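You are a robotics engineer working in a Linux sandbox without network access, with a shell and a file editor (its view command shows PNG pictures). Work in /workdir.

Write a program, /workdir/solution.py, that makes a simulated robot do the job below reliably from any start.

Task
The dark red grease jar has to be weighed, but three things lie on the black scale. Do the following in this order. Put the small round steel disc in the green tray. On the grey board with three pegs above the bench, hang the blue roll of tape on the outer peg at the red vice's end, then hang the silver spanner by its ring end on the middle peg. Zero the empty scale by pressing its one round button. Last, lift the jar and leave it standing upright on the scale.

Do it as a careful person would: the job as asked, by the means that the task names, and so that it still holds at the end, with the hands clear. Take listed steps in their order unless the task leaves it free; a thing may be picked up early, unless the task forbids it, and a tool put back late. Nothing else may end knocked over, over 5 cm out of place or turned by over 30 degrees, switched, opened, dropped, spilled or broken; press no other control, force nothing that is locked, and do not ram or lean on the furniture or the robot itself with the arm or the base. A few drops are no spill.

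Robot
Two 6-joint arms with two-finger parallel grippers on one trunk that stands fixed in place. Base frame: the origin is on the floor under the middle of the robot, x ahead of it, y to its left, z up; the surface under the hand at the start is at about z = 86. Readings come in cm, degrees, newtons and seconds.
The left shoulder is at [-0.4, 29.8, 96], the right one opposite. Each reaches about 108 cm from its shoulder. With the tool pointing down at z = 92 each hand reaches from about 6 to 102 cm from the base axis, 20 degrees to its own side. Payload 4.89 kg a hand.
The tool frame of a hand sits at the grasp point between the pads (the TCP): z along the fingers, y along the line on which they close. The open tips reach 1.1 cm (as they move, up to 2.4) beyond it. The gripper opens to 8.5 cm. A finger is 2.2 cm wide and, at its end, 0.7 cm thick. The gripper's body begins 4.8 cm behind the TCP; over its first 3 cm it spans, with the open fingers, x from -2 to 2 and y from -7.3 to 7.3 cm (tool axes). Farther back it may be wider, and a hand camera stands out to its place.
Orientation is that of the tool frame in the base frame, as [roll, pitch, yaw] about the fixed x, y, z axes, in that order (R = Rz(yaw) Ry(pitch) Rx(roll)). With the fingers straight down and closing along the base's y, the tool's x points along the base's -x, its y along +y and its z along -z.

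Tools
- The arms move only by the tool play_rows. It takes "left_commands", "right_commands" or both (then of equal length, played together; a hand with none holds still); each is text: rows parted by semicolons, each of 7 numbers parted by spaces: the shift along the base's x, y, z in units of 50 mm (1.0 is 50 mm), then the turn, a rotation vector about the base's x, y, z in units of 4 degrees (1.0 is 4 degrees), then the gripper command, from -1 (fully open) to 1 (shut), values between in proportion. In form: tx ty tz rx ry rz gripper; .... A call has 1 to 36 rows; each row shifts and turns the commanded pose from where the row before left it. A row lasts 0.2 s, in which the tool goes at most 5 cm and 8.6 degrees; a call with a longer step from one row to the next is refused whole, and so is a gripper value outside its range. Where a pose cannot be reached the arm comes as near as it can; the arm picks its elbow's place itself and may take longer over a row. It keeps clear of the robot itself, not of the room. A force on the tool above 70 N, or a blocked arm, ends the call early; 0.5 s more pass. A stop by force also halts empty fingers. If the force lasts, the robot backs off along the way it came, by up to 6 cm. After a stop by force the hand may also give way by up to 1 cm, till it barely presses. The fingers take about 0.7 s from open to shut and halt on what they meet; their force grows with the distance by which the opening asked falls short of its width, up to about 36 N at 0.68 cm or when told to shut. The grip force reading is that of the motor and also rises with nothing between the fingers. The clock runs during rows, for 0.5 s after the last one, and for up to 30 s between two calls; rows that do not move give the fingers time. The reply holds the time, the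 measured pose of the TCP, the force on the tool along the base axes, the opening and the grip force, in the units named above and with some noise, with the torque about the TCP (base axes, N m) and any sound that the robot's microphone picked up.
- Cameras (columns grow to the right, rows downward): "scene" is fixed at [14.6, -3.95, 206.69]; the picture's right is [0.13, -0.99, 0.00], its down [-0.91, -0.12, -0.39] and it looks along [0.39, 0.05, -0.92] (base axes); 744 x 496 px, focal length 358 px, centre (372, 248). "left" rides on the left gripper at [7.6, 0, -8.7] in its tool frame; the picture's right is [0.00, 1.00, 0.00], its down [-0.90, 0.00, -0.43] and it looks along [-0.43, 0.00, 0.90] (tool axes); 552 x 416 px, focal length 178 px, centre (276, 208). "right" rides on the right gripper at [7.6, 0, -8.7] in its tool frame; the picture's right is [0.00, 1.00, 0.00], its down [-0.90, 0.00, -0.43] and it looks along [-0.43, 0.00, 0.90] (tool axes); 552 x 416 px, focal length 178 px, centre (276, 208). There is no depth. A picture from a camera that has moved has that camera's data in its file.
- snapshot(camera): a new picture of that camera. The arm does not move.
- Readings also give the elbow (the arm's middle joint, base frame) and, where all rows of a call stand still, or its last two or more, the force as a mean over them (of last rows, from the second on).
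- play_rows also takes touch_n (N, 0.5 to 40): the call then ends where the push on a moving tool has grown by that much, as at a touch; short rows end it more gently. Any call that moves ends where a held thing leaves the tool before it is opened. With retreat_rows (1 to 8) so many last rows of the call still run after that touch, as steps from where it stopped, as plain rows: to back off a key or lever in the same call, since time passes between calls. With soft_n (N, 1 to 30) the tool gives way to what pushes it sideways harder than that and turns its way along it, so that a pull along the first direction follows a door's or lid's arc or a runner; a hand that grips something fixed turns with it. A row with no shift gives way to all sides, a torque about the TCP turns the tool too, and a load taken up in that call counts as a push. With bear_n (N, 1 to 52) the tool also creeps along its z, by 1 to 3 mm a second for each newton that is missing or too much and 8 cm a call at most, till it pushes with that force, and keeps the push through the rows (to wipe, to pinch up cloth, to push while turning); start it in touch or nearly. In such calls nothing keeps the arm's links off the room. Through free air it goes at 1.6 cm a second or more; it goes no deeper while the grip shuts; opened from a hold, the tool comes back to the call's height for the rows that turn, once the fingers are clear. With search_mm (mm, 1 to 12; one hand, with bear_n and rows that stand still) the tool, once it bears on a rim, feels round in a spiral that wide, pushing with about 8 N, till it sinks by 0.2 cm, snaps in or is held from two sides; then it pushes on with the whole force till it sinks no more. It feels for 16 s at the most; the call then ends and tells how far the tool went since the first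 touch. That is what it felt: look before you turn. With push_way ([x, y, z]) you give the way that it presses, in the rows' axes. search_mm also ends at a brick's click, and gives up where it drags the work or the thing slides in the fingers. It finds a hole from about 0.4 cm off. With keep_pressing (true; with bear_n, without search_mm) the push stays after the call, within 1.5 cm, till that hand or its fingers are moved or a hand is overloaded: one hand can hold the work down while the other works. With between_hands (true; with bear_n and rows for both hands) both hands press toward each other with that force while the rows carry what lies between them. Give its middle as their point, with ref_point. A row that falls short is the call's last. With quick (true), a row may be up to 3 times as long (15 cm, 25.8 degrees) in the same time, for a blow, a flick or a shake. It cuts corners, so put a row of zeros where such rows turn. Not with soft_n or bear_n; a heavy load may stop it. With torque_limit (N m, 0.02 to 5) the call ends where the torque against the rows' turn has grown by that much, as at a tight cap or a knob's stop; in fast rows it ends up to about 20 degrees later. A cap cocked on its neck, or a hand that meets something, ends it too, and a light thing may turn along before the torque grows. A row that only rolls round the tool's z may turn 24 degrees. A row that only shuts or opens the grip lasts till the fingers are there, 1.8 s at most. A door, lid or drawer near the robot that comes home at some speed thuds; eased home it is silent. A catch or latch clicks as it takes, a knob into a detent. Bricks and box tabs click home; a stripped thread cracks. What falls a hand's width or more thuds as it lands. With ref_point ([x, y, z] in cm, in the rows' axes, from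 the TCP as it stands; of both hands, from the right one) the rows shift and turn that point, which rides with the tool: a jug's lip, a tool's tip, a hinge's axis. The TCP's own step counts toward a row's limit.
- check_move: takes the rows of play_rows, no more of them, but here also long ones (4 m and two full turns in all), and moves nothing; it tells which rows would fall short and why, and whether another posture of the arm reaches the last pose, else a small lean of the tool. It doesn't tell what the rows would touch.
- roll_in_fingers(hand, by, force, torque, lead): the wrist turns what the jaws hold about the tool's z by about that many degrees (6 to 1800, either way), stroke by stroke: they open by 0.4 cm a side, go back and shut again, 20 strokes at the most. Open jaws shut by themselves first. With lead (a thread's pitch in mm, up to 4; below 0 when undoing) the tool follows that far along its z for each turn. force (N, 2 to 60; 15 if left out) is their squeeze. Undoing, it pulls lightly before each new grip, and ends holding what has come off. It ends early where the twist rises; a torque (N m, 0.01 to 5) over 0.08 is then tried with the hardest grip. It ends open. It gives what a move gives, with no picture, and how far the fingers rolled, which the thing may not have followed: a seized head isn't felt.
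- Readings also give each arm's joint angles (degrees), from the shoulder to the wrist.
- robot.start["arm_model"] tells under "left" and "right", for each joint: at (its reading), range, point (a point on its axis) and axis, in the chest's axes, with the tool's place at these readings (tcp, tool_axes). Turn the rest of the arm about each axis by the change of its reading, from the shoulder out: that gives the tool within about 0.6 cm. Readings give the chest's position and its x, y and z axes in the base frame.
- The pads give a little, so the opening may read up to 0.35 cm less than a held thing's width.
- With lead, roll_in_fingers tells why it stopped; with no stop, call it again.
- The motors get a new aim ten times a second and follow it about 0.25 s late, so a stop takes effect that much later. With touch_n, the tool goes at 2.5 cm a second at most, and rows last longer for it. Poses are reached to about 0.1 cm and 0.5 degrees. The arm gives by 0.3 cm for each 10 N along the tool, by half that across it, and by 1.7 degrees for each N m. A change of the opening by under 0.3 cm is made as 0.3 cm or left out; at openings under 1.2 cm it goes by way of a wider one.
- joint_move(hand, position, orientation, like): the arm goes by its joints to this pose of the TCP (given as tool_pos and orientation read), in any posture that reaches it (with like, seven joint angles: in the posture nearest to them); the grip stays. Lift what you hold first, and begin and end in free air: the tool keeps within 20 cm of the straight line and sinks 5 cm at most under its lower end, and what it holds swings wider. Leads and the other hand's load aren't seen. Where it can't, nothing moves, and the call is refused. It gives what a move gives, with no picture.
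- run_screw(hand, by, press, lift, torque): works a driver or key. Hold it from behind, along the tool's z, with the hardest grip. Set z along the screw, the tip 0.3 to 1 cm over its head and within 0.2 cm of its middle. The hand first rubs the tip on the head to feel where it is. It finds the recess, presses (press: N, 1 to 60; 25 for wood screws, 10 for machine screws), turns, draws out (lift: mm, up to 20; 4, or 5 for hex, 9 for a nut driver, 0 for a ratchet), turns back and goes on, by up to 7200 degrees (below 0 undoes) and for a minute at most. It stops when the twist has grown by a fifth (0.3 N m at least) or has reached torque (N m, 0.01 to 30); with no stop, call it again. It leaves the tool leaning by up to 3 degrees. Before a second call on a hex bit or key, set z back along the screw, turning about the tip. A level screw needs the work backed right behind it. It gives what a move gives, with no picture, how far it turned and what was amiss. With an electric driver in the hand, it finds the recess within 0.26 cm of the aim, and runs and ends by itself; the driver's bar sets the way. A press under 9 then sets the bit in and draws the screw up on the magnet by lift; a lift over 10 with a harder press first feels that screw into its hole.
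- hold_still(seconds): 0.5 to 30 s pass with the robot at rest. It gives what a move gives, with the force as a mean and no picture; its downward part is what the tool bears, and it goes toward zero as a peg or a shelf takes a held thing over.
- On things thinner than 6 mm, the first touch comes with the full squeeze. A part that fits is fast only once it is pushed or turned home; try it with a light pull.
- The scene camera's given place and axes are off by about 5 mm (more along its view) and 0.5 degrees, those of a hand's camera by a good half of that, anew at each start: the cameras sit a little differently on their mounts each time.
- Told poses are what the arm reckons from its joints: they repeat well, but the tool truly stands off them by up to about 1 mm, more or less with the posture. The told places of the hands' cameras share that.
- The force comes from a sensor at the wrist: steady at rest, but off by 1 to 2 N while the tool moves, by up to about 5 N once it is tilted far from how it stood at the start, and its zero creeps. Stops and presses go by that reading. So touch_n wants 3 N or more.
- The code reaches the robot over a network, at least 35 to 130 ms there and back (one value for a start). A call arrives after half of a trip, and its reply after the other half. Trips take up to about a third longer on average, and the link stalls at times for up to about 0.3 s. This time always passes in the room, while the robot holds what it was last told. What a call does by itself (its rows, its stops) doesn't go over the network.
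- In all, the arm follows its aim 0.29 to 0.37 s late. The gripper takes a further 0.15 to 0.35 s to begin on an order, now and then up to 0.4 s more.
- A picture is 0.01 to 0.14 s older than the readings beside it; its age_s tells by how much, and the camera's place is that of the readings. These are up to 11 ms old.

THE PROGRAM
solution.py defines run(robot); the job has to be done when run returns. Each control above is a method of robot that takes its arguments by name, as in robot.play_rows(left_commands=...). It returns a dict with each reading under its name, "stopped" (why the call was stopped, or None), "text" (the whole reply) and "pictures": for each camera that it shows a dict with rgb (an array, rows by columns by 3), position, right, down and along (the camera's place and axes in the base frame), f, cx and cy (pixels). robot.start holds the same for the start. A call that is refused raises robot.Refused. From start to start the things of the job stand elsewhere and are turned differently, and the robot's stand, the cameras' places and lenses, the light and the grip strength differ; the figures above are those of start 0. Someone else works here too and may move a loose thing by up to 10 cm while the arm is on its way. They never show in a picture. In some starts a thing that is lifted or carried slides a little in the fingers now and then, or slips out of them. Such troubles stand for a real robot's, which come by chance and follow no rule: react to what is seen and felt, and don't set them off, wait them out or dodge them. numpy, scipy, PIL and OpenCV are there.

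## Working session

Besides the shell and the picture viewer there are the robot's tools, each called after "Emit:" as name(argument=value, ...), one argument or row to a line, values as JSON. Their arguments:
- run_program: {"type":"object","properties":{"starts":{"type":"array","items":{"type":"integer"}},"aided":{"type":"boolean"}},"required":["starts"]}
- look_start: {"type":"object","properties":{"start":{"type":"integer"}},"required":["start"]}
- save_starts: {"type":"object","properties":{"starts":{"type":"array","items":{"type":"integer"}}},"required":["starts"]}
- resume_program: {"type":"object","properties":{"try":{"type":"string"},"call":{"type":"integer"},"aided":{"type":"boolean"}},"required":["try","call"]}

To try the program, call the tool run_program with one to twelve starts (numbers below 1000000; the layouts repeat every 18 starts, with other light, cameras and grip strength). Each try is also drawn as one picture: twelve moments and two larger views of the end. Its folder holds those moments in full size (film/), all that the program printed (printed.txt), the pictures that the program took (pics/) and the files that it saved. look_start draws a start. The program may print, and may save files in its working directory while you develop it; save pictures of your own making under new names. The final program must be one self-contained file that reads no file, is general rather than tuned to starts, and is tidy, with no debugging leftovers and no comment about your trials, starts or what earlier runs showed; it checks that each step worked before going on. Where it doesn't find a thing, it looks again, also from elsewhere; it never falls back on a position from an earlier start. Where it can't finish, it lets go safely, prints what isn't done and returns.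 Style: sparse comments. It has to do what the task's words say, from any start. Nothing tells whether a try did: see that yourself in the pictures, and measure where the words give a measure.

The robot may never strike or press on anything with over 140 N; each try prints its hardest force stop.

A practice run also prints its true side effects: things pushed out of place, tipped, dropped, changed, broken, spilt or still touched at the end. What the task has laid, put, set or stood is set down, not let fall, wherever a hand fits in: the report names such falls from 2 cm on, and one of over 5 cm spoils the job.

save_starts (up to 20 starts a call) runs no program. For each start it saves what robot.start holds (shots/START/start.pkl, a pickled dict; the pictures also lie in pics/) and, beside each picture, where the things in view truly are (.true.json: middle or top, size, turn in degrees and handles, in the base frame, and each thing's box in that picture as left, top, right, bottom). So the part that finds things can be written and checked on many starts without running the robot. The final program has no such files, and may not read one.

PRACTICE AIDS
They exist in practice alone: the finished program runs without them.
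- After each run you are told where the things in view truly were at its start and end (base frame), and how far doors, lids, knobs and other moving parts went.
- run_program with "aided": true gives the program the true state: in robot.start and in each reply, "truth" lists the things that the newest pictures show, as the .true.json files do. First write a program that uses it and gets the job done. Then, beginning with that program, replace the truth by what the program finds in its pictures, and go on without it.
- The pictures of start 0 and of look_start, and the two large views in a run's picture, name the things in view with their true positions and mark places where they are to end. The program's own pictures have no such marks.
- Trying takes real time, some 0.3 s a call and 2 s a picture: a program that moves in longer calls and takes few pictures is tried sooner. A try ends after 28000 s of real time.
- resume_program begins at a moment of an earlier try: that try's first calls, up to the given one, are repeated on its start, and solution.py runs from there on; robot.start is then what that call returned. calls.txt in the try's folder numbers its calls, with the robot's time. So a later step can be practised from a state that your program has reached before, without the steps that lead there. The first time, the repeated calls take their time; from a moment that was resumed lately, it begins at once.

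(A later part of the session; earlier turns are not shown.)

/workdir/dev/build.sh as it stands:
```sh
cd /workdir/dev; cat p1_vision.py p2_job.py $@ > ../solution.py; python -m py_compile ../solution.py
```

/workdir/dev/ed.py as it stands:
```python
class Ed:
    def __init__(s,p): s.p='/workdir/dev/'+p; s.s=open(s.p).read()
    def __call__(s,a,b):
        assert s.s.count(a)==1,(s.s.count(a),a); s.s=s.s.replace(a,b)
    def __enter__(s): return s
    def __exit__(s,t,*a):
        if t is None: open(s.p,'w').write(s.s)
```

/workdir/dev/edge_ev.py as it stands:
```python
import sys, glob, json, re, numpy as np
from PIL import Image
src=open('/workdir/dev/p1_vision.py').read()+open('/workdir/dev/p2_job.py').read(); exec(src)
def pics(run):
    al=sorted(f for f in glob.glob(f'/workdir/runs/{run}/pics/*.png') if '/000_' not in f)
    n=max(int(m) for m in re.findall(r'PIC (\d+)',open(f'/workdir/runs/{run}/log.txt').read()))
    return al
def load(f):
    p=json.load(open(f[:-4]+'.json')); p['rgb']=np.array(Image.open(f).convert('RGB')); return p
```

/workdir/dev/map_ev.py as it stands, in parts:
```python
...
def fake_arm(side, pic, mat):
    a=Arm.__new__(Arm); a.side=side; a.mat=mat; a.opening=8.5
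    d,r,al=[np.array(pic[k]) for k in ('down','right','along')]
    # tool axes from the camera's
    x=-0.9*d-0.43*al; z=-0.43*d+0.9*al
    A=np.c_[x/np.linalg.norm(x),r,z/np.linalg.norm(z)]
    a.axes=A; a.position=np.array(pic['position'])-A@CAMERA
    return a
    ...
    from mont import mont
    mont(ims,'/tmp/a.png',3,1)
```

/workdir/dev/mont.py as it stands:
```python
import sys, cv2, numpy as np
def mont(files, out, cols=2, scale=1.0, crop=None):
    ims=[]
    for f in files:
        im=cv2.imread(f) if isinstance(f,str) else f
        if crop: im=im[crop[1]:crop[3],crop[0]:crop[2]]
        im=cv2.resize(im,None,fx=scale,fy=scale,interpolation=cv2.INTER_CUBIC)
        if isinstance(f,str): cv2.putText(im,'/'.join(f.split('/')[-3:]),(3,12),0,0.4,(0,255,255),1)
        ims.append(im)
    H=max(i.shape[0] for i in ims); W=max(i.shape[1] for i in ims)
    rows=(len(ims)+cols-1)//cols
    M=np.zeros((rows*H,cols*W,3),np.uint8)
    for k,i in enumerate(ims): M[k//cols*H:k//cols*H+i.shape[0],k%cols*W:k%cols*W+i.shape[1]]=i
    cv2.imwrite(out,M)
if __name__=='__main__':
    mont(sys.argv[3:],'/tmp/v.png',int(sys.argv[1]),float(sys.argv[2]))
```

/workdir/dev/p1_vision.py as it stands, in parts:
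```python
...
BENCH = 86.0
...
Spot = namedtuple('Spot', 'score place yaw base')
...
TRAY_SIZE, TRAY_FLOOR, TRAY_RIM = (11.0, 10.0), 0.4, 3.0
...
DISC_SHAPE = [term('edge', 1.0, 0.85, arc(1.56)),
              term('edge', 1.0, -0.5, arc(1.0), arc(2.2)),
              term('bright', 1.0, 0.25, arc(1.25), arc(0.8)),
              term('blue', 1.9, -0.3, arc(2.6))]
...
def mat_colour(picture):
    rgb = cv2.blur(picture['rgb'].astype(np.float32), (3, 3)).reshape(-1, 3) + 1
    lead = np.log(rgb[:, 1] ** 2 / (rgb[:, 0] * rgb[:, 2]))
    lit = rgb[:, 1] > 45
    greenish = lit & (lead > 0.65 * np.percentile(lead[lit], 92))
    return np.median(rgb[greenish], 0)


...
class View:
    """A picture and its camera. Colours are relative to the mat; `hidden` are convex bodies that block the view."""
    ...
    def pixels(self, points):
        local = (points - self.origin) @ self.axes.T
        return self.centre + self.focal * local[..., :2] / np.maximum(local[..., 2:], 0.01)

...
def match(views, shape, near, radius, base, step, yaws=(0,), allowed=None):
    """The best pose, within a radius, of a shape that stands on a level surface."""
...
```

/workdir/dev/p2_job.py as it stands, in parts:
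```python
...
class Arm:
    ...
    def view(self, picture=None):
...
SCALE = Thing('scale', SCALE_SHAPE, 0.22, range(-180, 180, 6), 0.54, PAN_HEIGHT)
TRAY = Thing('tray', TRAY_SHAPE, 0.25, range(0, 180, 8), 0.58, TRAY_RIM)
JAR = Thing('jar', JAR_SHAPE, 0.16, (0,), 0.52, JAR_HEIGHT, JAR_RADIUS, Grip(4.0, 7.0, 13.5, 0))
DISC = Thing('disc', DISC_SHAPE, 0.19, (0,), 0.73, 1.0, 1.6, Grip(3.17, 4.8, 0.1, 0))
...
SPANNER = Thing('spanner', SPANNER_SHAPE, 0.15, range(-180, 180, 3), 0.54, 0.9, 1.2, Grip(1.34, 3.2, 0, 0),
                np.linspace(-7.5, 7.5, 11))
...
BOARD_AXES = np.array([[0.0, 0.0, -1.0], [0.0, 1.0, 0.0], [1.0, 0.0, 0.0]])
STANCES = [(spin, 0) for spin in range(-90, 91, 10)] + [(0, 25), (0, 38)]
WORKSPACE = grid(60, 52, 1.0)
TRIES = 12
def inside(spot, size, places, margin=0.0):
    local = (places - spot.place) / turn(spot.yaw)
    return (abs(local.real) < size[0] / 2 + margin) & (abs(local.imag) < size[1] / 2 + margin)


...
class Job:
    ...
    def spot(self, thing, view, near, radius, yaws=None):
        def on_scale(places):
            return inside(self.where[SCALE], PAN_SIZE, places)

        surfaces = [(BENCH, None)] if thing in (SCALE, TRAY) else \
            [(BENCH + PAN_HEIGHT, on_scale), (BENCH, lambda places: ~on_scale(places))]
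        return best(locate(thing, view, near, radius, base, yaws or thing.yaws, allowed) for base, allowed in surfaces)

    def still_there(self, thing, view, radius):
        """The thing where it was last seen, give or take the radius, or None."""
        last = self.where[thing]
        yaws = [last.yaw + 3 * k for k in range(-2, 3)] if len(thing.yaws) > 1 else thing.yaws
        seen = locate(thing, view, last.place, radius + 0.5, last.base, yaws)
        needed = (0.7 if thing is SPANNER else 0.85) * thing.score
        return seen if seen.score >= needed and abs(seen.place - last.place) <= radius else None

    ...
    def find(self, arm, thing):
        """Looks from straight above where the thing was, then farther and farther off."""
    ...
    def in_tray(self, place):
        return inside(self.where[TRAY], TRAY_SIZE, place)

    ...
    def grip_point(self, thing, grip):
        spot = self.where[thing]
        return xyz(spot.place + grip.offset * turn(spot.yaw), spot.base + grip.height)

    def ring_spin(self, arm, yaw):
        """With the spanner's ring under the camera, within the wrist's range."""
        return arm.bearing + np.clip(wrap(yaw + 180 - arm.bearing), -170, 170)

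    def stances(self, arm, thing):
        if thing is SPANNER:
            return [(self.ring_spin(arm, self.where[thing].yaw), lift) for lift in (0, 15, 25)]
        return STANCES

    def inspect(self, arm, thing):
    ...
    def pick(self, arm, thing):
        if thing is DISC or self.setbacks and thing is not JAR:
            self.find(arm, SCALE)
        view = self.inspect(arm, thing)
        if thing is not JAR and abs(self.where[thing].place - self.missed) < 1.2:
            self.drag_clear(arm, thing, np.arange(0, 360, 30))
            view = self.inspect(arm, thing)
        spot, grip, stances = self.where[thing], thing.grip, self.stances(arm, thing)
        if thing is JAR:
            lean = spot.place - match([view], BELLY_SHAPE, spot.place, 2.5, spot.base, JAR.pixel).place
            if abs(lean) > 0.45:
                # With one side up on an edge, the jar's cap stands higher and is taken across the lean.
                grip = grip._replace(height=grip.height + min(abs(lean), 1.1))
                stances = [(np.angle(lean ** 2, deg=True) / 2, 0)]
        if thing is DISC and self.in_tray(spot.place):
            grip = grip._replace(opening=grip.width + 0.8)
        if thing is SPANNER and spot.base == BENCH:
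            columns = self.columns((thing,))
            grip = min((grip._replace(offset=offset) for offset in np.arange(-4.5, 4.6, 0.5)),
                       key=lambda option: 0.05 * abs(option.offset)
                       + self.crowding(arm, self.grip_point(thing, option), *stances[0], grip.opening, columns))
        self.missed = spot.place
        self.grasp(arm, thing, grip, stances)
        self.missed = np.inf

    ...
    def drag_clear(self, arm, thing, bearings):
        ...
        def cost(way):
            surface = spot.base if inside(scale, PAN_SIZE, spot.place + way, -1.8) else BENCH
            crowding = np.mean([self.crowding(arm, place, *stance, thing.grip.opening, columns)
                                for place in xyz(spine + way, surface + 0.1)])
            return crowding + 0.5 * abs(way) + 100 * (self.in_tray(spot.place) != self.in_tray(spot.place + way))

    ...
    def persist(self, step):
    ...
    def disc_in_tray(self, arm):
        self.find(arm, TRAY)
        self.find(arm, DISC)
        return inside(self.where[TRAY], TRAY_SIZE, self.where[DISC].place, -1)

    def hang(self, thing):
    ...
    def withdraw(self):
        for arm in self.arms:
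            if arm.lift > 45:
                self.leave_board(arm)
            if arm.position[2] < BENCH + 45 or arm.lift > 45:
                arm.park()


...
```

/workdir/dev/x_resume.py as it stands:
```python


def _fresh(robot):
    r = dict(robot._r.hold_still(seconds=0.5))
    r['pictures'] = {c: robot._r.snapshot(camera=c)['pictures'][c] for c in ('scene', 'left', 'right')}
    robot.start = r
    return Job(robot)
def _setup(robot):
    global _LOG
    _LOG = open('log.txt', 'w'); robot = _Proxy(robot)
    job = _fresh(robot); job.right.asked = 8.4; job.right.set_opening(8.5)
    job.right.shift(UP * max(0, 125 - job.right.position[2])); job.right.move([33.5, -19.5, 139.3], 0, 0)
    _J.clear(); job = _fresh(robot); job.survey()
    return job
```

```bash
cd /workdir/dev && python - <<'EOF'
from ed import Ed
with Ed('p2_job.py') as rep:
    rep('''        if thing is SPANNER:
            return [(self.ring_spin(arm, self.where[thing].yaw), lift) for lift in (0, 15, 25)]
        return STANCES
''','''        spot = self.where[thing]
        if thing is SPANNER:
            return [(self.ring_spin(arm, spot.yaw), lift) for lift in (0, 15, 25)]
        if thing is DISC and self.in_tray(spot.place):
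            outward = np.angle(spot.place - self.where[TRAY].place, deg=True)
            return [(self.ring_spin(arm, outward + half), 0) for half in (0, 180)] + SLANTS
        return STANCES
''')
    rep('''STANCES = [(spin, 0) for spin in range(-90, 91, 10)] + [(0, 25), (0, 38)]
''','''SLANTS = [(0, 25), (0, 38)]
STANCES = [(spin, 0) for spin in range(-90, 91, 10)] + SLANTS
''')
    rep('''        if thing is not JAR and abs(self.where[thing].place - self.missed) < 1.2:
''','''        if thing is not JAR and abs(self.where[thing].place - self.missed) < 1.2 and not self.in_tray(self.missed):
''')
    rep("100 * (self.in_tray(spot.place) != self.in_tray(spot.place + way))","100 * self.in_tray(spot.place + way)")
EOF
awk 'length>120' p2_job.py; sh build.sh p3_log.py x_f.py
```

```text
(no output)
```

Emit:
run_program(
  starts=[300,308,304],
  aided=true,
)

```text
start 300: the program ran to its end; ended at 668 s after 363 calls; force stops 0; side effects: none; picture: runs/043_start300/film.png
truly, at the start (base frame, cm): steel setting disc middle [30.5, -16.8, 88.3], turned -14.0 degrees; green pass tray middle [45.4, -32.9, 87.5], turned -90.0 degrees; insulating tape middle [32.3, -6.2, 88.7], turned -96.0 degrees; right peg top [98.0, -12.0, 132.3], turned -90.0 degrees; spanner middle [45.2, -9.7, 88.2], turned -99.0 degrees; middle peg top [98.0, 4.0, 132.3], turned -90.0 degrees; parts scale tare button middle [27.8, -15.5, 87.9], slid to -0.0 (shut 0.0, open 0.2); grease jar middle [31.8, 18.5, 93.5], turned 86.0 degrees; parts scale pan top [38.2, -10.0, 87.8], turned -90.0 degrees; blue rag middle [59.9, -34.4, 86.3], its own corners [[54.0, -29.5, 86.1], [53.9, -30.0, 86.3], [54.1, -30.1, 86.5], [54.4, -29.6, 86.6]], 27% lying open; parts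 scale middle [36.4, -10.0, 86.9], turned -90.0 degrees; gauge plunger middle [75.0, 1.0, 98.5], slid to -0.0 (shut 0.0, open 4.0)
truly, at the end (base frame, cm): steel setting disc middle [46.3, -35.4, 87.9], turned 126.0 degrees; green pass tray middle [47.1, -31.5, 87.5], turned -89.0 degrees; insulating tape middle [32.3, -6.2, 88.7], turned -96.0 degrees; right peg top [98.0, -12.0, 132.3], turned -90.0 degrees; spanner middle [45.2, -9.7, 88.2], turned -99.0 degrees; middle peg top [98.0, 4.0, 132.3], turned -90.0 degrees; parts scale tare button middle [27.8, -15.5, 87.9], slid to -0.0 (shut 0.0, open 0.2); grease jar middle [31.8, 18.5, 93.5], turned 86.0 degrees; parts scale pan top [38.2, -10.0, 87.8], turned -90.0 degrees
truly, parts that move: parts scale tare button slides from 0 (shut) to 2 (open) mm: -0 at the start, -0 to -0 on the way, -0 at the end; gauge plunger slides from 0 (shut) to 40 (open) mm: -0 at the start, -0 to -0 on the way, -0 at the end; hand valve lever turns from -20 (shut) to 20 (open) degrees: -20 at the start, -20 to -20 on the way, -20 at the end; throttle knob turns from -90 (shut) to 90 (open) degrees: 90 at the start, 90 to 90 on the way, 90 at the end; test cylinder rod slides from 0 (shut) to 60 (open) mm: 0 at the start, 0 to 0 on the way, 0 at the end; vice jaw slides from 0 (shut) to 80 (open) mm: -0 at the start, -0 to -0 on the way, -0 at the end; vice screw bar turns from 0 (shut) to 200 (open) degrees: -0 at the start, -0 to -0 on the way, -0 at the end; blue release sleeve slides from 0 (shut) to 5 (open) mm: -0 at the start, -0 to -0 on the way, -0 at the end
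case (3.5+3.05j) before ([[42.3, -29.5, 86.9]], [[45.4, -32.9, 87.5]])
   after ([[43.0, -30.4, 86.9]], [[44.3, -31.7, 87.5]])
case (-3.5-3.05j) before ([[47.4, -34.8, 86.9]], [[44.5, -31.6, 87.5]])
   after ([[46.6, -32.8, 86.9]], [[45.8, -32.2, 87.5]])
case (3.3-2.9j) before ([[49.0, -29.1, 86.9]], [[45.9, -32.1, 87.5]])
   after ([[48.1, -32.2, 86.9]], [[47.0, -31.2, 87.5]])
case -3.5 before ([[46.3, -35.4, 87.9]], [[47.1, -31.5, 87.5]])
FAILED the disc was not found

start 308: the program ran to its end; ended at 622 s after 315 calls; force stops 0; side effects: none; picture: runs/043_start308/film.png
truly, at the start (base frame, cm): steel setting disc middle [27.1, -12.9, 88.3], turned 27.0 degrees; green pass tray middle [61.1, -10.7, 87.5], turned 78.0 degrees; insulating tape middle [27.2, -5.3, 88.7], turned -27.0 degrees; right peg top [93.0, -12.0, 132.3], turned -90.0 degrees; spanner middle [36.8, -10.0, 88.2], turned -90.0 degrees; middle peg top [93.0, 4.0, 132.3], turned -90.0 degrees; parts scale tare button middle [21.9, -15.5, 87.9], slid to -0.0 (shut 0.0, open 0.2); grease jar middle [48.6, 11.1, 93.5], turned 132.0 degrees; parts scale pan top [32.3, -10.0, 87.8], turned -90.0 degrees
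truly, at the end (base frame, cm): steel setting disc middle [66.8, -8.4, 88.0], turned 9.0 degrees; green pass tray middle [62.2, -10.9, 87.5], turned 75.0 degrees; insulating tape middle [27.2, -5.3, 88.7], turned -27.0 degrees; right peg top [93.0, -12.0, 132.3], turned -90.0 degrees; spanner middle [36.8, -10.0, 88.2], turned -90.0 degrees; middle peg top [93.0, 4.0, 132.3], turned -90.0 degrees; parts scale tare button middle [21.9, -15.5, 87.9], slid to -0.0 (shut 0.0, open 0.2); grease jar middle [48.6, 11.1, 93.5], turned 132.0 degrees; parts scale pan top [32.3, -10.0, 87.8], turned -90.0 degrees
truly, parts that move: parts scale tare button slides from 0 (shut) to 2 (open) mm: -0 at the start, -0 to -0 on the way, -0 at the end; gauge plunger slides from 0 (shut) to 40 (open) mm: -0 at the start, -0 to -0 on the way, -0 at the end; hand valve lever turns from -20 (shut) to 20 (open) degrees: -20 at the start, -20 to -20 on the way, -20 at the end; throttle knob turns from -90 (shut) to 90 (open) degrees: 90 at the start, 90 to 90 on the way, 90 at the end; test cylinder rod slides from 0 (shut) to 60 (open) mm: 0 at the start, 0 to 0 on the way, 0 at the end; vice jaw slides from 0 (shut) to 80 (open) mm: -0 at the start, -0 to -0 on the way, -0 at the end; vice screw bar turns from 0 (shut) to 200 (open) degrees: -0 at the start, -0 to -0 on the way, -0 at the end; blue release sleeve slides from 0 (shut) to 5 (open) mm: -0 at the start, -0 to -0 on the way, -0 at the end
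case (3.5+3.05j) before ([[58.9, -7.0, 86.9]], [[61.1, -10.7, 87.5]])
   after ([[59.5, -10.4, 86.9]], [[60.5, -9.7, 87.5]])
case (-3.5-3.05j) before ([[63.0, -13.8, 86.9]], [[60.6, -9.9, 87.5]])
   after ([[63.2, -10.1, 86.9]], [[61.9, -11.1, 87.5]])
case (3.3-2.9j) before ([[66.8, -8.4, 88.0]], [[62.2, -10.9, 87.5]])
FAILED the disc was not found

start 304: the program ran to its end; ended at 422 s after 229 calls; force stops 0; side effects: none; picture: runs/043_start304/film.png
truly, at the start (base frame, cm): steel setting disc middle [33.1, -16.5, 88.3], turned 127.0 degrees; green pass tray middle [75.2, -21.9, 87.5], turned 30.0 degrees; insulating tape middle [35.0, -6.1, 88.7], turned 156.0 degrees; right peg top [93.0, -17.0, 132.3], turned -90.0 degrees; spanner middle [44.3, -11.7, 88.2], turned -90.0 degrees; middle peg top [93.0, -1.0, 132.3], turned -90.0 degrees; parts scale tare button middle [29.4, -17.2, 87.9], slid to -0.0 (shut 0.0, open 0.2); grease jar middle [34.0, 16.8, 93.5], turned -91.0 degrees; parts scale pan top [39.8, -11.7, 87.8], turned -90.0 degrees
truly, at the end (base frame, cm): steel setting disc middle [71.6, -24.2, 88.0], turned -10.0 degrees; green pass tray middle [74.8, -20.8, 87.5], turned 24.0 degrees; insulating tape middle [35.0, -6.1, 88.7], turned 156.0 degrees; right peg top [93.0, -17.0, 132.3], turned -90.0 degrees; spanner middle [44.3, -11.7, 88.2], turned -90.0 degrees; middle peg top [93.0, -1.0, 132.3], turned -90.0 degrees; parts scale tare button middle [29.4, -17.2, 87.9], slid to -0.0 (shut 0.0, open 0.2); grease jar middle [34.0, 16.8, 93.5], turned -91.0 degrees; parts scale pan top [39.8, -11.7, 87.8], turned -90.0 degrees
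truly, parts that move: parts scale tare button slides from 0 (shut) to 2 (open) mm: -0 at the start, -0 to -0 on the way, -0 at the end; gauge plunger slides from 0 (shut) to 40 (open) mm: -0 at the start, -0 to -0 on the way, -0 at the end; hand valve lever turns from -20 (shut) to 20 (open) degrees: -20 at the start, -20 to -20 on the way, -20 at the end; throttle knob turns from -90 (shut) to 90 (open) degrees: 90 at the start, 90 to 90 on the way, 90 at the end; test cylinder rod slides from 0 (shut) to 60 (open) mm: 0 at the start, 0 to 0 on the way, 0 at the end; vice jaw slides from 0 (shut) to 80 (open) mm: -0 at the start, -0 to -0 on the way, -0 at the end; vice screw bar turns from 0 (shut) to 200 (open) degrees: -0 at the start, -0 to -0 on the way, -0 at the end; red air valve lever turns from 90 (shut) to 0 (open) degrees: 0 at the start, 0 to 0 on the way, 0 at the end
case (3.5+3.05j) before ([[76.0, -18.5, 86.9]], [[75.3, -22.0, 87.5]])
   after ([[75.6, -21.1, 86.9]], [[74.9, -20.9, 87.5]])
case (-3.5-3.05j) before ([[71.6, -24.2, 88.0]], [[74.8, -20.8, 87.5]])
FAILED the disc was not found
```

```bash
cd /workdir/dev && cat > look43.py <<'EOF'
from edge_ev import *
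from mont import mont
ims=[]
for run,p in (('043_start300',(46.3,-35.4,87.9)),('043_start308',(66.8,-8.4,88)),('043_start304',(71.6,-24.2,88))):
    fs=sorted(glob.glob(f'/workdir/runs/{run}/pics/*_right.png'))
    sc=sorted(glob.glob(f'/workdir/runs/{run}/pics/*_scene.png'))
    # first pictures after the last "before" truth
    n=int(sc[-2].split('/')[-1][:3])
    got=0
    for f in fs:
        if int(f.split('/')[-1][:3])<n: continue
        pic=load(f); v=View(pic,np.ones(3)); r,c=v.pixels(np.array(p,float)).astype(int)
        if 40<r<230 and 60<c<490:
            im=cv2.imread(f); im=cv2.copyMakeBorder(im,60,60,60,60,0)[r:r+120,c:c+120]
            im=cv2.resize(im,None,fx=3,fy=3,interpolation=cv2.INTER_CUBIC); cv2.putText(im,run[-3:]+' '+f.split('/')[-1],(3,12),0,.45,(0,255,255)); ims.append(im); got+=1
            if got==3: break
mont(ims,'/tmp/a.png',3,1)
EOF
python look43.py
```

```text
(no output)
```

View /tmp/a.png

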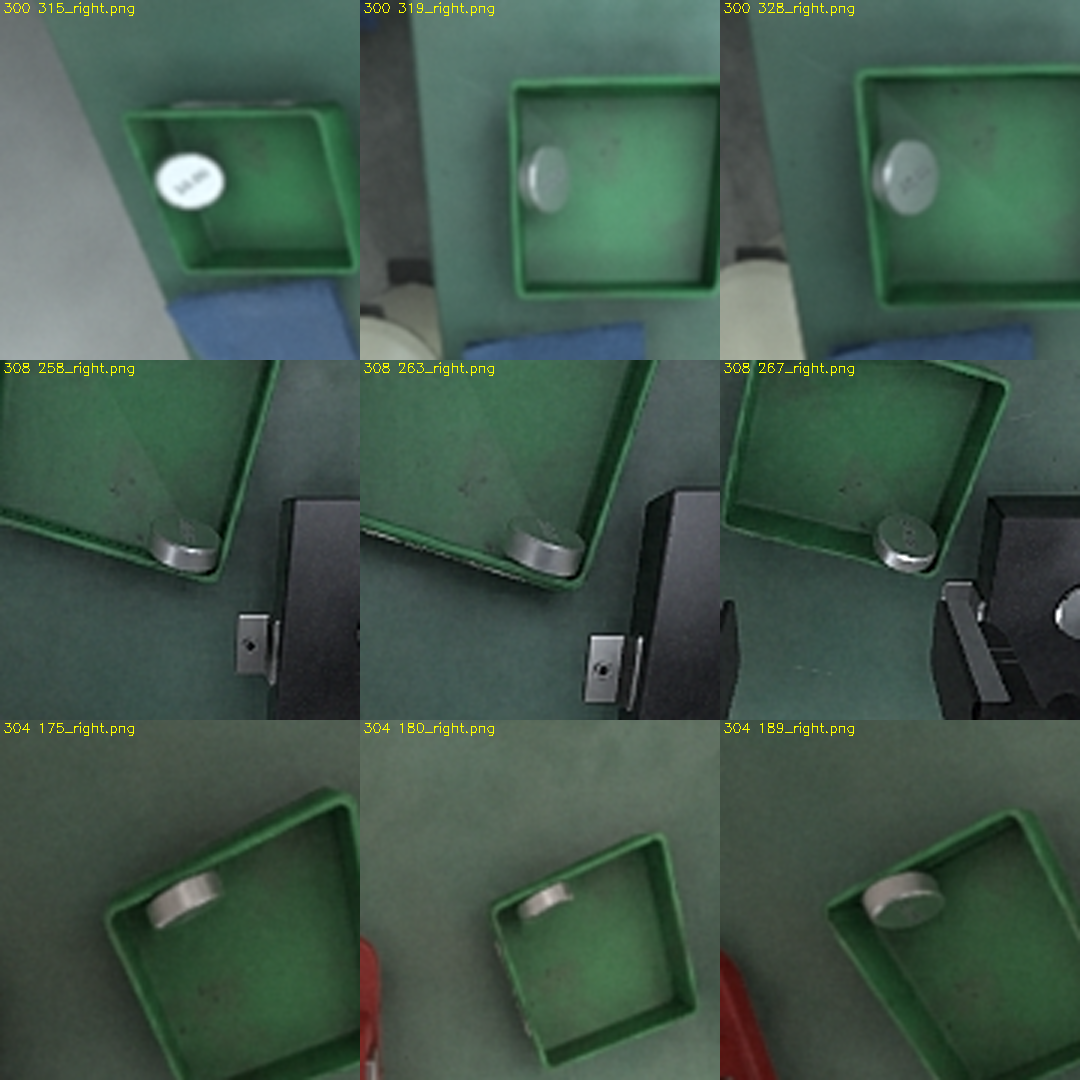

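```bash
cd /workdir/dev && sed -i 's/^CASES = .*/CASES = [(-3.0, 1), (-2.6j + 1.8, 1j), (-2.4 + 2.2j, 1j), (0.3, 1), (-7.8, 1), (7.3j, 1j)]/' x_f.py && sh build.sh p3_log.py x_f.py
```

```text
(no output)
```

Emit:
run_program(
  starts=[300,304],
  aided=true,
)

```text
start 300: the program ran to its end; ended at 788 s after 441 calls; force stops 0; side effects: none; picture: runs/044_start300/film.png
truly, at the start (base frame, cm): steel setting disc middle [30.5, -16.8, 88.3], turned -14.0 degrees; green pass tray middle [45.4, -32.9, 87.5], turned -90.0 degrees; insulating tape middle [32.3, -6.2, 88.7], turned -96.0 degrees; right peg top [98.0, -12.0, 132.3], turned -90.0 degrees; spanner middle [45.2, -9.7, 88.2], turned -99.0 degrees; middle peg top [98.0, 4.0, 132.3], turned -90.0 degrees; parts scale tare button middle [27.8, -15.5, 87.9], slid to -0.0 (shut 0.0, open 0.2); grease jar middle [31.8, 18.5, 93.5], turned 86.0 degrees; parts scale pan top [38.2, -10.0, 87.8], turned -90.0 degrees; blue rag middle [59.9, -34.4, 86.3], its own corners [[54.0, -29.5, 86.1], [53.9, -30.0, 86.3], [54.1, -30.1, 86.5], [54.4, -29.6, 86.6]], 27% lying open; parts scale middle [36.4, -10.0, 86.9], turned -90.0 degrees; gauge plunger middle [75.0, 1.0, 98.5], slid to -0.0 (shut 0.0, open 4.0)
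truly, at the end (base frame, cm): steel setting disc middle [44.7, -32.2, 86.9], turned 25.0 degrees; green pass tray middle [45.0, -32.3, 87.5], turned -85.0 degrees; insulating tape middle [32.3, -6.2, 88.7], turned -96.0 degrees; right peg top [98.0, -12.0, 132.3], turned -90.0 degrees; spanner middle [45.2, -9.7, 88.2], turned -99.0 degrees; middle peg top [98.0, 4.0, 132.3], turned -90.0 degrees; parts scale tare button middle [27.8, -15.5, 87.9], slid to -0.0 (shut 0.0, open 0.2); grease jar middle [31.8, 18.5, 93.5], turned 86.0 degrees; parts scale pan top [38.2, -10.0, 87.8], turned -90.0 degrees
truly, parts that move: parts scale tare button slides from 0 (shut) to 2 (open) mm: -0 at the start, -0 to -0 on the way, -0 at the end; gauge plunger slides from 0 (shut) to 40 (open) mm: -0 at the start, -0 to -0 on the way, -0 at the end; hand valve lever turns from -20 (shut) to 20 (open) degrees: -20 at the start, -20 to -20 on the way, -20 at the end; throttle knob turns from -90 (shut) to 90 (open) degrees: 90 at the start, 90 to 90 on the way, 90 at the end; test cylinder rod slides from 0 (shut) to 60 (open) mm: 0 at the start, 0 to 0 on the way, 0 at the end; vice jaw slides from 0 (shut) to 80 (open) mm: -0 at the start, -0 to -0 on the way, -0 at the end; vice screw bar turns from 0 (shut) to 200 (open) degrees: -0 at the start, -0 to -0 on the way, -0 at the end
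case -3.0 before ([[45.4, -36.0, 86.9]], [[45.3, -32.8, 87.5]])
   after ([[44.9, -32.7, 86.9]], [[45.1, -32.8, 87.5]])
case (1.8-2.6j) before ([[47.2, -30.9, 86.9]], [[44.9, -32.9, 87.5]])
   after ([[45.1, -32.7, 86.9]], [[45.1, -32.7, 87.5]])
case (-2.4+2.2j) before ([[43.0, -35.1, 86.9]], [[45.2, -32.5, 87.5]])
   after ([[44.1, -33.1, 86.9]], [[44.7, -32.7, 87.5]])
case 0.3 before ([[44.3, -32.5, 86.9]], [[44.6, -32.6, 87.5]])
   after ([[44.3, -32.6, 86.9]], [[44.8, -32.5, 87.5]])
case -7.8 before ([[44.8, -40.5, 86.5]], [[44.8, -32.4, 87.5]])
   after ([[44.5, -32.3, 86.9]], [[44.8, -32.4, 87.5]])
case 7.3j before ([[37.1, -33.0, 86.5]], [[45.0, -32.3, 87.5]])
Trying again: the disc slipped out of the fingers.
   after ([[44.7, -32.2, 86.9]], [[45.0, -32.3, 87.5]])

start 304: the program ran to its end; ended at 817 s after 434 calls; force stops 0; side effects: none; picture: runs/044_start304/film.png
truly, at the start (base frame, cm): steel setting disc middle [33.1, -16.5, 88.3], turned 127.0 degrees; green pass tray middle [75.2, -21.9, 87.5], turned 30.0 degrees; insulating tape middle [35.0, -6.1, 88.7], turned 156.0 degrees; right peg top [93.0, -17.0, 132.3], turned -90.0 degrees; spanner middle [44.3, -11.7, 88.2], turned -90.0 degrees; middle peg top [93.0, -1.0, 132.3], turned -90.0 degrees; parts scale tare button middle [29.4, -17.2, 87.9], slid to -0.0 (shut 0.0, open 0.2); grease jar middle [34.0, 16.8, 93.5], turned -91.0 degrees; parts scale pan top [39.8, -11.7, 87.8], turned -90.0 degrees
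truly, at the end (base frame, cm): steel setting disc middle [74.7, -21.5, 86.9], turned -5.0 degrees; green pass tray middle [75.3, -21.4, 87.5], turned 31.0 degrees; insulating tape middle [35.0, -6.1, 88.7], turned 156.0 degrees; right peg top [93.0, -17.0, 132.3], turned -90.0 degrees; spanner middle [44.3, -11.7, 88.2], turned -90.0 degrees; middle peg top [93.0, -1.0, 132.3], turned -90.0 degrees; parts scale tare button middle [29.4, -17.2, 87.9], slid to -0.0 (shut 0.0, open 0.2); grease jar middle [34.0, 16.8, 93.5], turned -91.0 degrees; parts scale pan top [39.8, -11.7, 87.8], turned -90.0 degrees
truly, parts that move: parts scale tare button slides from 0 (shut) to 2 (open) mm: -0 at the start, -0 to -0 on the way, -0 at the end; gauge plunger slides from 0 (shut) to 40 (open) mm: -0 at the start, -0 to -0 on the way, -0 at the end; hand valve lever turns from -20 (shut) to 20 (open) degrees: -20 at the start, -20 to -20 on the way, -20 at the end; throttle knob turns from -90 (shut) to 90 (open) degrees: 90 at the start, 90 to 90 on the way, 90 at the end; test cylinder rod slides from 0 (shut) to 60 (open) mm: 0 at the start, 0 to 0 on the way, 0 at the end; vice jaw slides from 0 (shut) to 80 (open) mm: -0 at the start, -0 to -0 on the way, -0 at the end; vice screw bar turns from 0 (shut) to 200 (open) degrees: -0 at the start, -0 to -0 on the way, -0 at the end
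case -3.0 before ([[72.3, -23.9, 86.9]], [[75.3, -21.9, 87.5]])
   after ([[75.0, -21.6, 86.9]], [[75.2, -21.8, 87.5]])
case (1.8-2.6j) before ([[77.7, -23.0, 86.9]], [[75.2, -21.8, 87.5]])
   after ([[75.3, -21.5, 86.9]], [[75.4, -21.9, 87.5]])
case (-2.4+2.2j) before ([[72.0, -21.2, 86.9]], [[75.5, -21.8, 87.5]])
   after ([[74.7, -21.2, 86.9]], [[75.2, -21.6, 87.5]])
case 0.3 before ([[74.8, -22.0, 86.9]], [[75.2, -21.6, 87.5]])
   after ([[75.0, -21.5, 86.9]], [[75.2, -21.4, 87.5]])
case -7.8 before ([[68.7, -25.8, 86.5]], [[75.2, -21.4, 87.5]])
   after ([[75.2, -21.3, 86.9]], [[75.2, -21.4, 87.5]])
case 7.3j before ([[71.2, -15.4, 86.5]], [[75.3, -21.4, 87.5]])
Trying again: the hand met something over the disc.
   after ([[74.7, -21.5, 86.9]], [[75.3, -21.4, 87.5]])
```

```bash
cd /workdir/dev && cat > x_g.py <<'EOF'
def run(robot):
    job = _setup(robot); job.find(job.right, SCALE)
    job.where[DISC] = Spot(0, 46.5 - 33j, 0, BENCH)
    job.persist(job.store_disc); job.withdraw(); print('stored')
EOF
sh build.sh p3_log.py x_resume.py x_g.py
```

```text
(no output)
```

Emit:
resume_program(
  try="039_start300",
  call=57,
)

```text
start 300: the program crashed; ended at 513 s after 217 calls; force stops 0; side effects: setting disc was dropped, not set down; steel setting disc was let fall 27 cm into its place; picture: runs/045_start300/film.png
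truly, at the start (base frame, cm): steel setting disc middle [30.5, -16.8, 88.3], turned -14.0 degrees; green pass tray middle [45.4, -32.9, 87.5], turned -90.0 degrees; insulating tape middle [32.3, -6.2, 88.7], turned -96.0 degrees; right peg top [98.0, -12.0, 132.3], turned -90.0 degrees; spanner middle [45.2, -9.7, 88.2], turned -99.0 degrees; middle peg top [98.0, 4.0, 132.3], turned -90.0 degrees; parts scale tare button middle [27.8, -15.5, 87.9], slid to -0.0 (shut 0.0, open 0.2); grease jar middle [31.8, 18.5, 93.5], turned 86.0 degrees; parts scale pan top [38.2, -10.0, 87.8], turned -90.0 degrees; blue rag middle [59.9, -34.4, 86.3], its own corners [[54.0, -29.5, 86.1], [53.9, -30.0, 86.3], [54.1, -30.1, 86.5], [54.4, -29.6, 86.6]], 27% lying open; parts scale middle [36.4, -10.0, 86.9], turned -90.0 degrees; gauge plunger middle [75.0, 1.0, 98.5], slid to -0.0 (shut 0.0, open 4.0)
truly, at the end (base frame, cm): steel setting disc middle [44.1, -37.7, 86.9], turned 3.0 degrees; green pass tray middle [44.1, -34.0, 87.5], turned -100.0 degrees; insulating tape middle [32.3, -6.2, 88.7], turned -96.0 degrees; right peg top [98.0, -12.0, 132.3], turned -90.0 degrees; spanner middle [45.2, -9.7, 88.2], turned -99.0 degrees; middle peg top [98.0, 4.0, 132.3], turned -90.0 degrees; parts scale tare button middle [27.8, -15.5, 87.9], slid to -0.0 (shut 0.0, open 0.2); grease jar middle [31.8, 18.5, 93.5], turned 86.0 degrees; parts scale pan top [38.2, -10.0, 87.8], turned -90.0 degrees; blue rag middle [59.9, -34.4, 86.3], its own corners [[54.0, -29.5, 86.1], [53.9, -30.0, 86.3], [54.1, -30.1, 86.5], [54.4, -29.6, 86.6]], 27% lying open; parts scale middle [36.4, -10.0, 86.9], turned -90.0 degrees; vice jaw middle [87.0, -41.0, 93.0], slid to -0.0 (shut 0.0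, open 8.0)
truly, parts that move: parts scale tare button slides from 0 (shut) to 2 (open) mm: -0 at the start, -0 to -0 on the way, -0 at the end; gauge plunger slides from 0 (shut) to 40 (open) mm: -0 at the start, -0 to -0 on the way, -0 at the end; hand valve lever turns from -20 (shut) to 20 (open) degrees: -20 at the start, -20 to -20 on the way, -20 at the end; throttle knob turns from -90 (shut) to 90 (open) degrees: 90 at the start, 90 to 90 on the way, 90 at the end; test cylinder rod slides from 0 (shut) to 60 (open) mm: 0 at the start, 0 to 0 on the way, 0 at the end; vice jaw slides from 0 (shut) to 80 (open) mm: -0 at the start, -0 to -0 on the way, -0 at the end; vice screw bar turns from 0 (shut) to 200 (open) degrees: -0 at the start, -0 to -0 on the way, -0 at the end
Trying again: the disc does not lie as expected.
Trying again: the disc does not lie as expected.
Trying again: the disc does not lie as expected.
Trying again: the disc does not lie as expected.
Trying again: the disc does not lie as expected.
Trying again: the disc does not lie as expected.
Trying again: the disc does not lie as expected.
Trying again: the disc does not lie as expected.
Trying again: the disc does not lie as expected.
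Trying again: the disc does not lie as expected.
Trying again: the disc does not lie as expected.
Trying again: the disc does not lie as expected.
Traceback (most recent call last):
  File "solution.py", line 1284, in run
    job.persist(job.store_disc); job.withdraw(); print('stored')
    ~~~~~~~~~~~^^^^^^^^^^^^^^^^
  File "solution.py", line 994, in persist
    raise Failure(f'it went wrong {TRIES} times')
<run_path>.Failure: it went wrong 12 times
```

```bash
cd /workdir/runs/045_start300; grep -m2 -B10 "grasp RAISED" log.txt | grep -v "note" | cut -c1-140; ls pics | grep png | sed -n 18,36p | tr '\n' ' '; cd /workdir/dev; python - <<'EOF'
import glob,json
from mont import mont
fs=[f for f in sorted(glob.glob('../runs/045_start300/pics/*_right.png')) if json.load(open(f[:-3]+'json'))['position'][2]<104]
mont(fs[-2:],'/tmp/a.png',2,2,(130,100,430,350))
EOF
```

```text
 37 153.8 set_opening 3.97 -> None pos [54.11 -32.95 108.39] sp 0 li 0 F [0.2 0.6 0.2] op 3.96
 38 155.7 move [54.11 -32.96 114.30] -> False pos [54.13 -32.97 116.51] sp 0 li 0 F [-0.1  0.1  0.3] op 3.96
 39 159.1 move [44.05 -34.01 114.30] -> False pos [44.02 -34.00 116.47] sp 87 li 0 F [0.6 0.4 0.3] op 3.96
 40 161.8 move [44.05 -34.01 91.50] -> False pos [44.00 -34.01 93.65] sp 87 li 0 F [0.4 0.3 0.6] op 3.96
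 41 161.8 PIC 13 right
 41 161.8 still_there disc -> [0.72 (43.90 -37.75) 0 86.00] 
 42 165.1 move [44.12 -34.22 88.00] t6 -> False pos [44.08 -34.23 90.25] sp 87 li 0 F [-0.3  0.3  0.2] op 3.96
 43 165.1 PIC 14 right
 43 165.1 still_there disc -> None 
 43 165.1 grasp RAISED Setback('the disc does not lie as expected')
--
 52 183.7 set_opening 3.97 -> None pos [51.55 -37.70 105.51] sp 0 li 0 F [0.  0.2 0.5] op 3.96
 53 187.3 move [51.55 -37.70 114.30] -> False pos [51.51 -37.66 116.49] sp 0 li 0 F [-0.2 -0.2  0.1] op 3.96
 54 190.6 move [43.97 -34.27 114.30] -> False pos [43.99 -34.26 116.51] sp 88 li 0 F [ 0.3 -0.1 -0.4] op 3.96
 55 193.3 move [43.97 -34.27 91.50] -> False pos [44.03 -34.25 93.76] sp 88 li 0 F [ 0.2 -0.3  0.3] op 3.96
 56 193.3 PIC 18 right
 56 193.3 still_there disc -> [0.72 (43.89 -37.68) 0 86.00] 
 57 196.7 move [43.99 -34.45 88.00] t6 -> False pos [43.99 -34.50 90.13] sp 88 li 0 F [0.5 0.3 0.1] op 3.96
 58 196.7 PIC 19 right
 58 196.7 still_there disc -> None 
 58 196.7 grasp RAISED Setback('the disc does not lie as expected')
122_right.png 123_scene.png 129_right.png 131_right.png 136_right.png 141_right.png 142_scene.png 146_right.png 149_right.png 153_right.png 158_right.png 159_scene.png 163_right.png 166_right.png 170_right.png 175_right.png 176_scene.png 180_right.png 182_right.png 
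```

View /tmp/a.png

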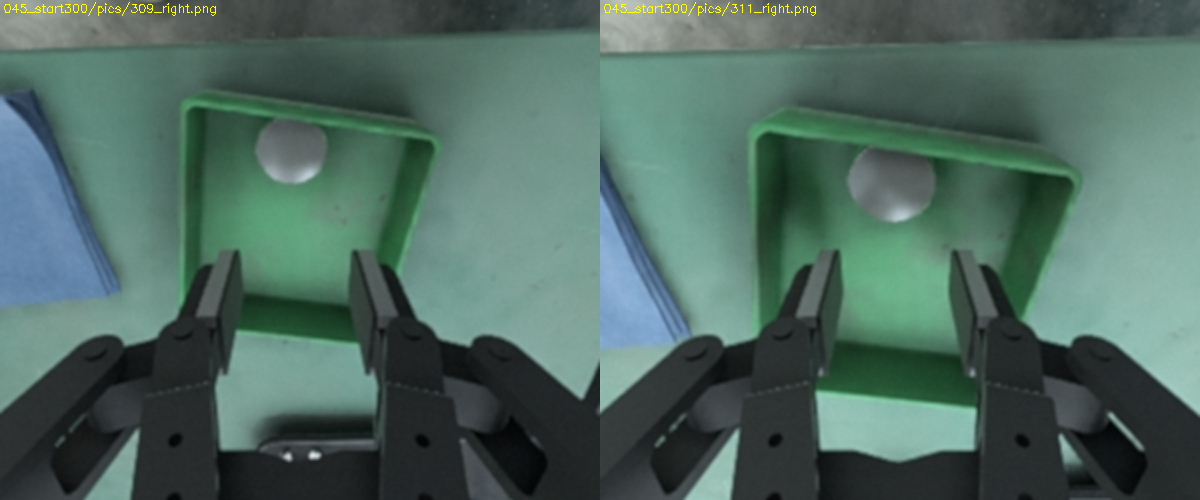

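```bash
cd /workdir/dev && python - <<'EOF'
from map_ev import *
d='/workdir/runs/045_start300/pics/'
mat=mat_colour(load('/workdir/runs/039_start300/pics/000_right.png'))
for f in sorted(glob.glob(d+'*_right.png'))[-12:]:
    p=load(f)
    if p['position'][2]>104: continue
    a=fake_arm('right',p,mat); a.opening=3.96; v=a.view(p)
    print(f[-13:],[ (round(s.score,2),np.round(s.place,2)) for s in (match([v],DISC_SHAPE,43.9-37.7j,1.1,b,.19) for b in (86,86.4))], 'empty floor', round(match([v],DISC_SHAPE,44-33.5j,1.1,86,.19).score,2))
EOF
grep -h "still_there disc" ../runs/04[34]*/log.txt | sed 's/.*-> \[\?//' | cut -c1-4 | sort | uniq -c | tr '\n' ';'
```

```text
277_right.png [(np.float64(0.72), np.complex128(43.89-37.68j)), (np.float64(0.67), np.complex128(43.89-37.8j))] empty floor 0.22
279_right.png [(np.float64(0.57), np.complex128(43.92-37.61j)), (np.float64(0.5), np.complex128(43.9-37.77j))] empty floor 0.23
293_right.png [(np.float64(0.74), np.complex128(43.89-37.69j)), (np.float64(0.69), np.complex128(43.89-37.8j))] empty floor 0.19
295_right.png [(np.float64(0.54), np.complex128(43.92-37.64j)), (np.float64(0.48), np.complex128(43.92-37.79j))] empty floor 0.21
309_right.png [(np.float64(0.68), np.complex128(43.91-37.68j)), (np.float64(0.63), np.complex128(43.9-37.79j))] empty floor 0.21
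311_right.png [(np.float64(0.58), np.complex128(43.92-37.61j)), (np.float64(0.51), np.complex128(43.92-37.79j))] empty floor 0.24
      1 0.65;      1 0.69;      1 0.73;      1 0.74;      1 0.75;      3 0.77;      4 0.78;      1 0.79;      2 0.80;      2 0.81;      1 0.82;      3 0.83;      4 0.84;      5 0.85;      2 0.86;      9 0.87;     11 0.88;      7 0.89;      9 0.90;      6 0.91;      6 0.92;      4 0.93;      3 0.94;      4 0.95;      6 0.96;      5 0.97;      2 0.98;      5 1.00;      3 1.01;      2 None;
```

```bash
cd /workdir/dev && python - <<'EOF'
from ed import Ed
with Ed('p2_job.py') as rep:
    rep('''        needed = (0.7 if thing is SPANNER else 0.85) * thing.score
''','''        behind_wall = thing is DISC and self.in_tray(last.place)
        needed = (0.6 if behind_wall else 0.7 if thing is SPANNER else 0.85) * thing.score
''')
    rep("        return inside(self.where[TRAY], TRAY_SIZE, self.where[DISC].place, -1)\n","        return self.in_tray(self.where[DISC].place)\n")
with Ed('x_g.py') as rep:
    rep("    job.persist(job.store_disc); job.withdraw(); print('stored')\n","    try: job.persist(job.store_disc); print('stored')\n    except (Failure, Setback) as e: print(repr(e))\n    job.withdraw()\n")
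EOF
sh build.sh p3_log.py x_resume.py x_g.py
```

```text
(no output)
```

Emit:
resume_program(
  try="039_start300",
  call=57,
)

```text
start 300: the program ran to its end; ended at 200 s after 67 calls; force stops 0; side effects: setting disc was dropped, not set down; steel setting disc was let fall 24 cm into its place; picture: runs/046_start300/film.png
truly, at the start (base frame, cm): steel setting disc middle [30.5, -16.8, 88.3], turned -14.0 degrees; green pass tray middle [45.4, -32.9, 87.5], turned -90.0 degrees; insulating tape middle [32.3, -6.2, 88.7], turned -96.0 degrees; right peg top [98.0, -12.0, 132.3], turned -90.0 degrees; spanner middle [45.2, -9.7, 88.2], turned -99.0 degrees; middle peg top [98.0, 4.0, 132.3], turned -90.0 degrees; parts scale tare button middle [27.8, -15.5, 87.9], slid to -0.0 (shut 0.0, open 0.2); grease jar middle [31.8, 18.5, 93.5], turned 86.0 degrees; parts scale pan top [38.2, -10.0, 87.8], turned -90.0 degrees; blue rag middle [59.9, -34.4, 86.3], its own corners [[54.0, -29.5, 86.1], [53.9, -30.0, 86.3], [54.1, -30.1, 86.5], [54.4, -29.6, 86.6]], 27% lying open; parts scale middle [36.4, -10.0, 86.9], turned -90.0 degrees; gauge plunger middle [75.0, 1.0, 98.5], slid to -0.0 (shut 0.0, open 4.0)
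truly, at the end (base frame, cm): steel setting disc middle [43.9, -33.7, 86.9], turned -131.0 degrees; green pass tray middle [44.0, -34.0, 87.5], turned -100.0 degrees; insulating tape middle [32.3, -6.2, 88.7], turned -96.0 degrees; right peg top [98.0, -12.0, 132.3], turned -90.0 degrees; spanner middle [45.2, -9.7, 88.2], turned -99.0 degrees; middle peg top [98.0, 4.0, 132.3], turned -90.0 degrees; parts scale tare button middle [27.8, -15.5, 87.9], slid to -0.0 (shut 0.0, open 0.2); grease jar middle [31.8, 18.5, 93.5], turned 86.0 degrees; parts scale pan top [38.2, -10.0, 87.8], turned -90.0 degrees
truly, parts that move: parts scale tare button slides from 0 (shut) to 2 (open) mm: -0 at the start, -0 to -0 on the way, -0 at the end; gauge plunger slides from 0 (shut) to 40 (open) mm: -0 at the start, -0 to -0 on the way, -0 at the end; hand valve lever turns from -20 (shut) to 20 (open) degrees: -20 at the start, -20 to -20 on the way, -20 at the end; throttle knob turns from -90 (shut) to 90 (open) degrees: 90 at the start, 90 to 90 on the way, 90 at the end; test cylinder rod slides from 0 (shut) to 60 (open) mm: 0 at the start, 0 to 0 on the way, 0 at the end; vice jaw slides from 0 (shut) to 80 (open) mm: -0 at the start, -0 to -0 on the way, -0 at the end; vice screw bar turns from 0 (shut) to 200 (open) degrees: -0 at the start, -0 to -0 on the way, -0 at the end
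stored
```

```bash
cd /workdir && sh dev/build.sh && cp solution.py dev/final_v6.py && awk 'length>120' solution.py; diff dev/final_v4.py solution.py | grep -c '^[<>]'; sed -n '/def inspect/,/def set_down/p' solution.py
```

```text
116
    def inspect(self, arm, thing):
        """Finds a thing, and what lies round it."""
        view = self.find(arm, thing)
        self.glance(view, self.scene())
        for other in (TRAY, *NEIGHBOURS.get(thing, ())):
            seen = self.spot(other, view, self.where[thing if other is TRAY else SCALE].place, 13)
            if seen.score >= other.score:
                self.note(other, seen)
        return view

    def pick(self, arm, thing):
        if thing is DISC or self.setbacks and thing is not JAR:
            self.find(arm, SCALE)
        view = self.inspect(arm, thing)
        if thing is not JAR and abs(self.where[thing].place - self.missed) < 1.2 and not self.in_tray(self.missed):
            self.drag_clear(arm, thing, np.arange(0, 360, 30))
            view = self.inspect(arm, thing)
        spot, grip, stances = self.where[thing], thing.grip, self.stances(arm, thing)
        if thing is JAR:
            lean = spot.place - match([view], BELLY_SHAPE, spot.place, 2.5, spot.base, JAR.pixel).place
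            if abs(lean) > 0.45:
                # With one side up on an edge, the jar's cap stands higher and is taken across the lean.
                grip = grip._replace(height=grip.height + min(abs(lean), 1.1))
                stances = [(np.angle(lean ** 2, deg=True) / 2, 0)]
        if thing is DISC and self.in_tray(spot.place):
            grip = grip._replace(opening=grip.width + 0.8)
        if thing is SPANNER and spot.base == BENCH:
            columns = self.columns((thing,))
            grip = min((grip._replace(offset=offset) for offset in np.arange(-4.5, 4.6, 0.5)),
                       key=lambda option: 0.05 * abs(option.offset)
                       + self.crowding(arm, self.grip_point(thing, option), *stances[0], grip.opening, columns))
        self.missed = spot.place
        self.grasp(arm, thing, grip, stances)
        self.missed = np.inf

    def lay_flat(self, arm, view, near):
        """Tips the spanner over if it has come to stand on its narrow edge. Tells whether it had."""
        seen = match([view], EDGEWISE_SHAPE, near, 15, BENCH, SPANNER.pixel, range(0, 180, 3))
        if seen.score < 0.68:
            return False
        self.note(SPANNER, seen)
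        self.drag_clear(arm, SPANNER, seen.yaw + np.array([90, -90]))
        return True

    def drag_clear(self, arm, thing, bearings):
        """Slides a flat thing, under the shut fingertips, to where it lies level and the fingers have room."""
        spot, scale, columns = self.where[thing], self.where[SCALE], self.columns((thing,))
        spine = spot.place + thing.spine * turn(spot.yaw)
        stance = self.stance(arm, xyz(spot.place, spot.base + thing.height), 0, self.stances(arm, thing), (thing,))

        def cost(way):
            surface = spot.base if inside(scale, PAN_SIZE, spot.place + way, -1.8) else BENCH
            crowding = np.mean([self.crowding(arm, place, *stance, thing.grip.opening, columns)
                                for place in xyz(spine + way, surface + 0.1)])
            return crowding + 0.5 * abs(way) + 100 * self.in_tray(spot.place + way)

        way = min(np.outer((3, 6), turn(bearings)).ravel(), key=cost)
        steps = round(abs(way))
        arm.set_opening(0)
        self.travel(arm, xyz(spot.place, BENCH + PAN_HEIGHT + 3), *stance, tips(0))
        for _ in range(steps):
            if not arm.lower(-0.3, 5.5, force=4) or arm.shift(xyz(way / steps, -0.15), step=0.25, touch=15):
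                break
        arm.shift(3 * UP, step=1)

    def grasp(self, arm, thing, grip, stances):
        """Comes down in stages, looking at each whether the thing is still there, and shuts the fingers on it."""
        place, to_surface = self.grip_point(thing, grip), abs(grip.height) < 0.5
        spin, lift = self.stance(arm, place, grip.opening, stances, (thing,))
        run_up = np.zeros(3)
        if thing is DISC and self.in_tray(flat(place)):
            # It may lie in a corner, so the fingers come down nearer the middle and slide up to it.
            run_up = xyz(((flat(place) - self.where[TRAY].place) / turn(spin)).real * turn(spin), 0)
        arm.set_opening(grip.opening)
        at, above = tips(grip.opening if to_surface else grip.width), thing.height - grip.height + 1.0
        self.travel(arm, place - run_up + (above + 3.5) * UP, spin, lift, at)
        for leeway, height in ((1.4, above), (0.6, 0.6 * to_surface)):
            seen = self.still_there(thing, arm.view(), leeway)
            if seen is None:
                raise Setback(f'the {thing.name} does not lie as expected')
            self.note(thing, seen)
            if thing is not JAR:
                place = self.grip_point(thing, grip)
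            if thing is SPANNER:
                spin += np.clip(wrap(seen.yaw + 180 - spin), -4, 4)
            if arm.move(place - run_up + height * UP, spin, lift, at, step=0.3, touch=6):
                raise Setback(f'the hand met something over the {thing.name}')
        if to_surface:
            if not arm.lower(-0.1 - 0.03 * lift, 1.6):
                raise Setback(f'the fingers did not find the surface beside the {thing.name}')
            arm.shift(UP * (grip.height + (tips(grip.width) - at)[2]))
        if run_up.any():
            arm.shift(run_up, step=0.3, touch=5)
        arm.set_opening(0)
        if not -0.3 < arm.opening - grip.width < 0.5:
            arm.set_opening(grip.opening)
            raise Setback(f'the fingers missed the {thing.name}')
        arm.load, arm.grip = thing, grip

    def set_down(self, arm, place, surface):
```

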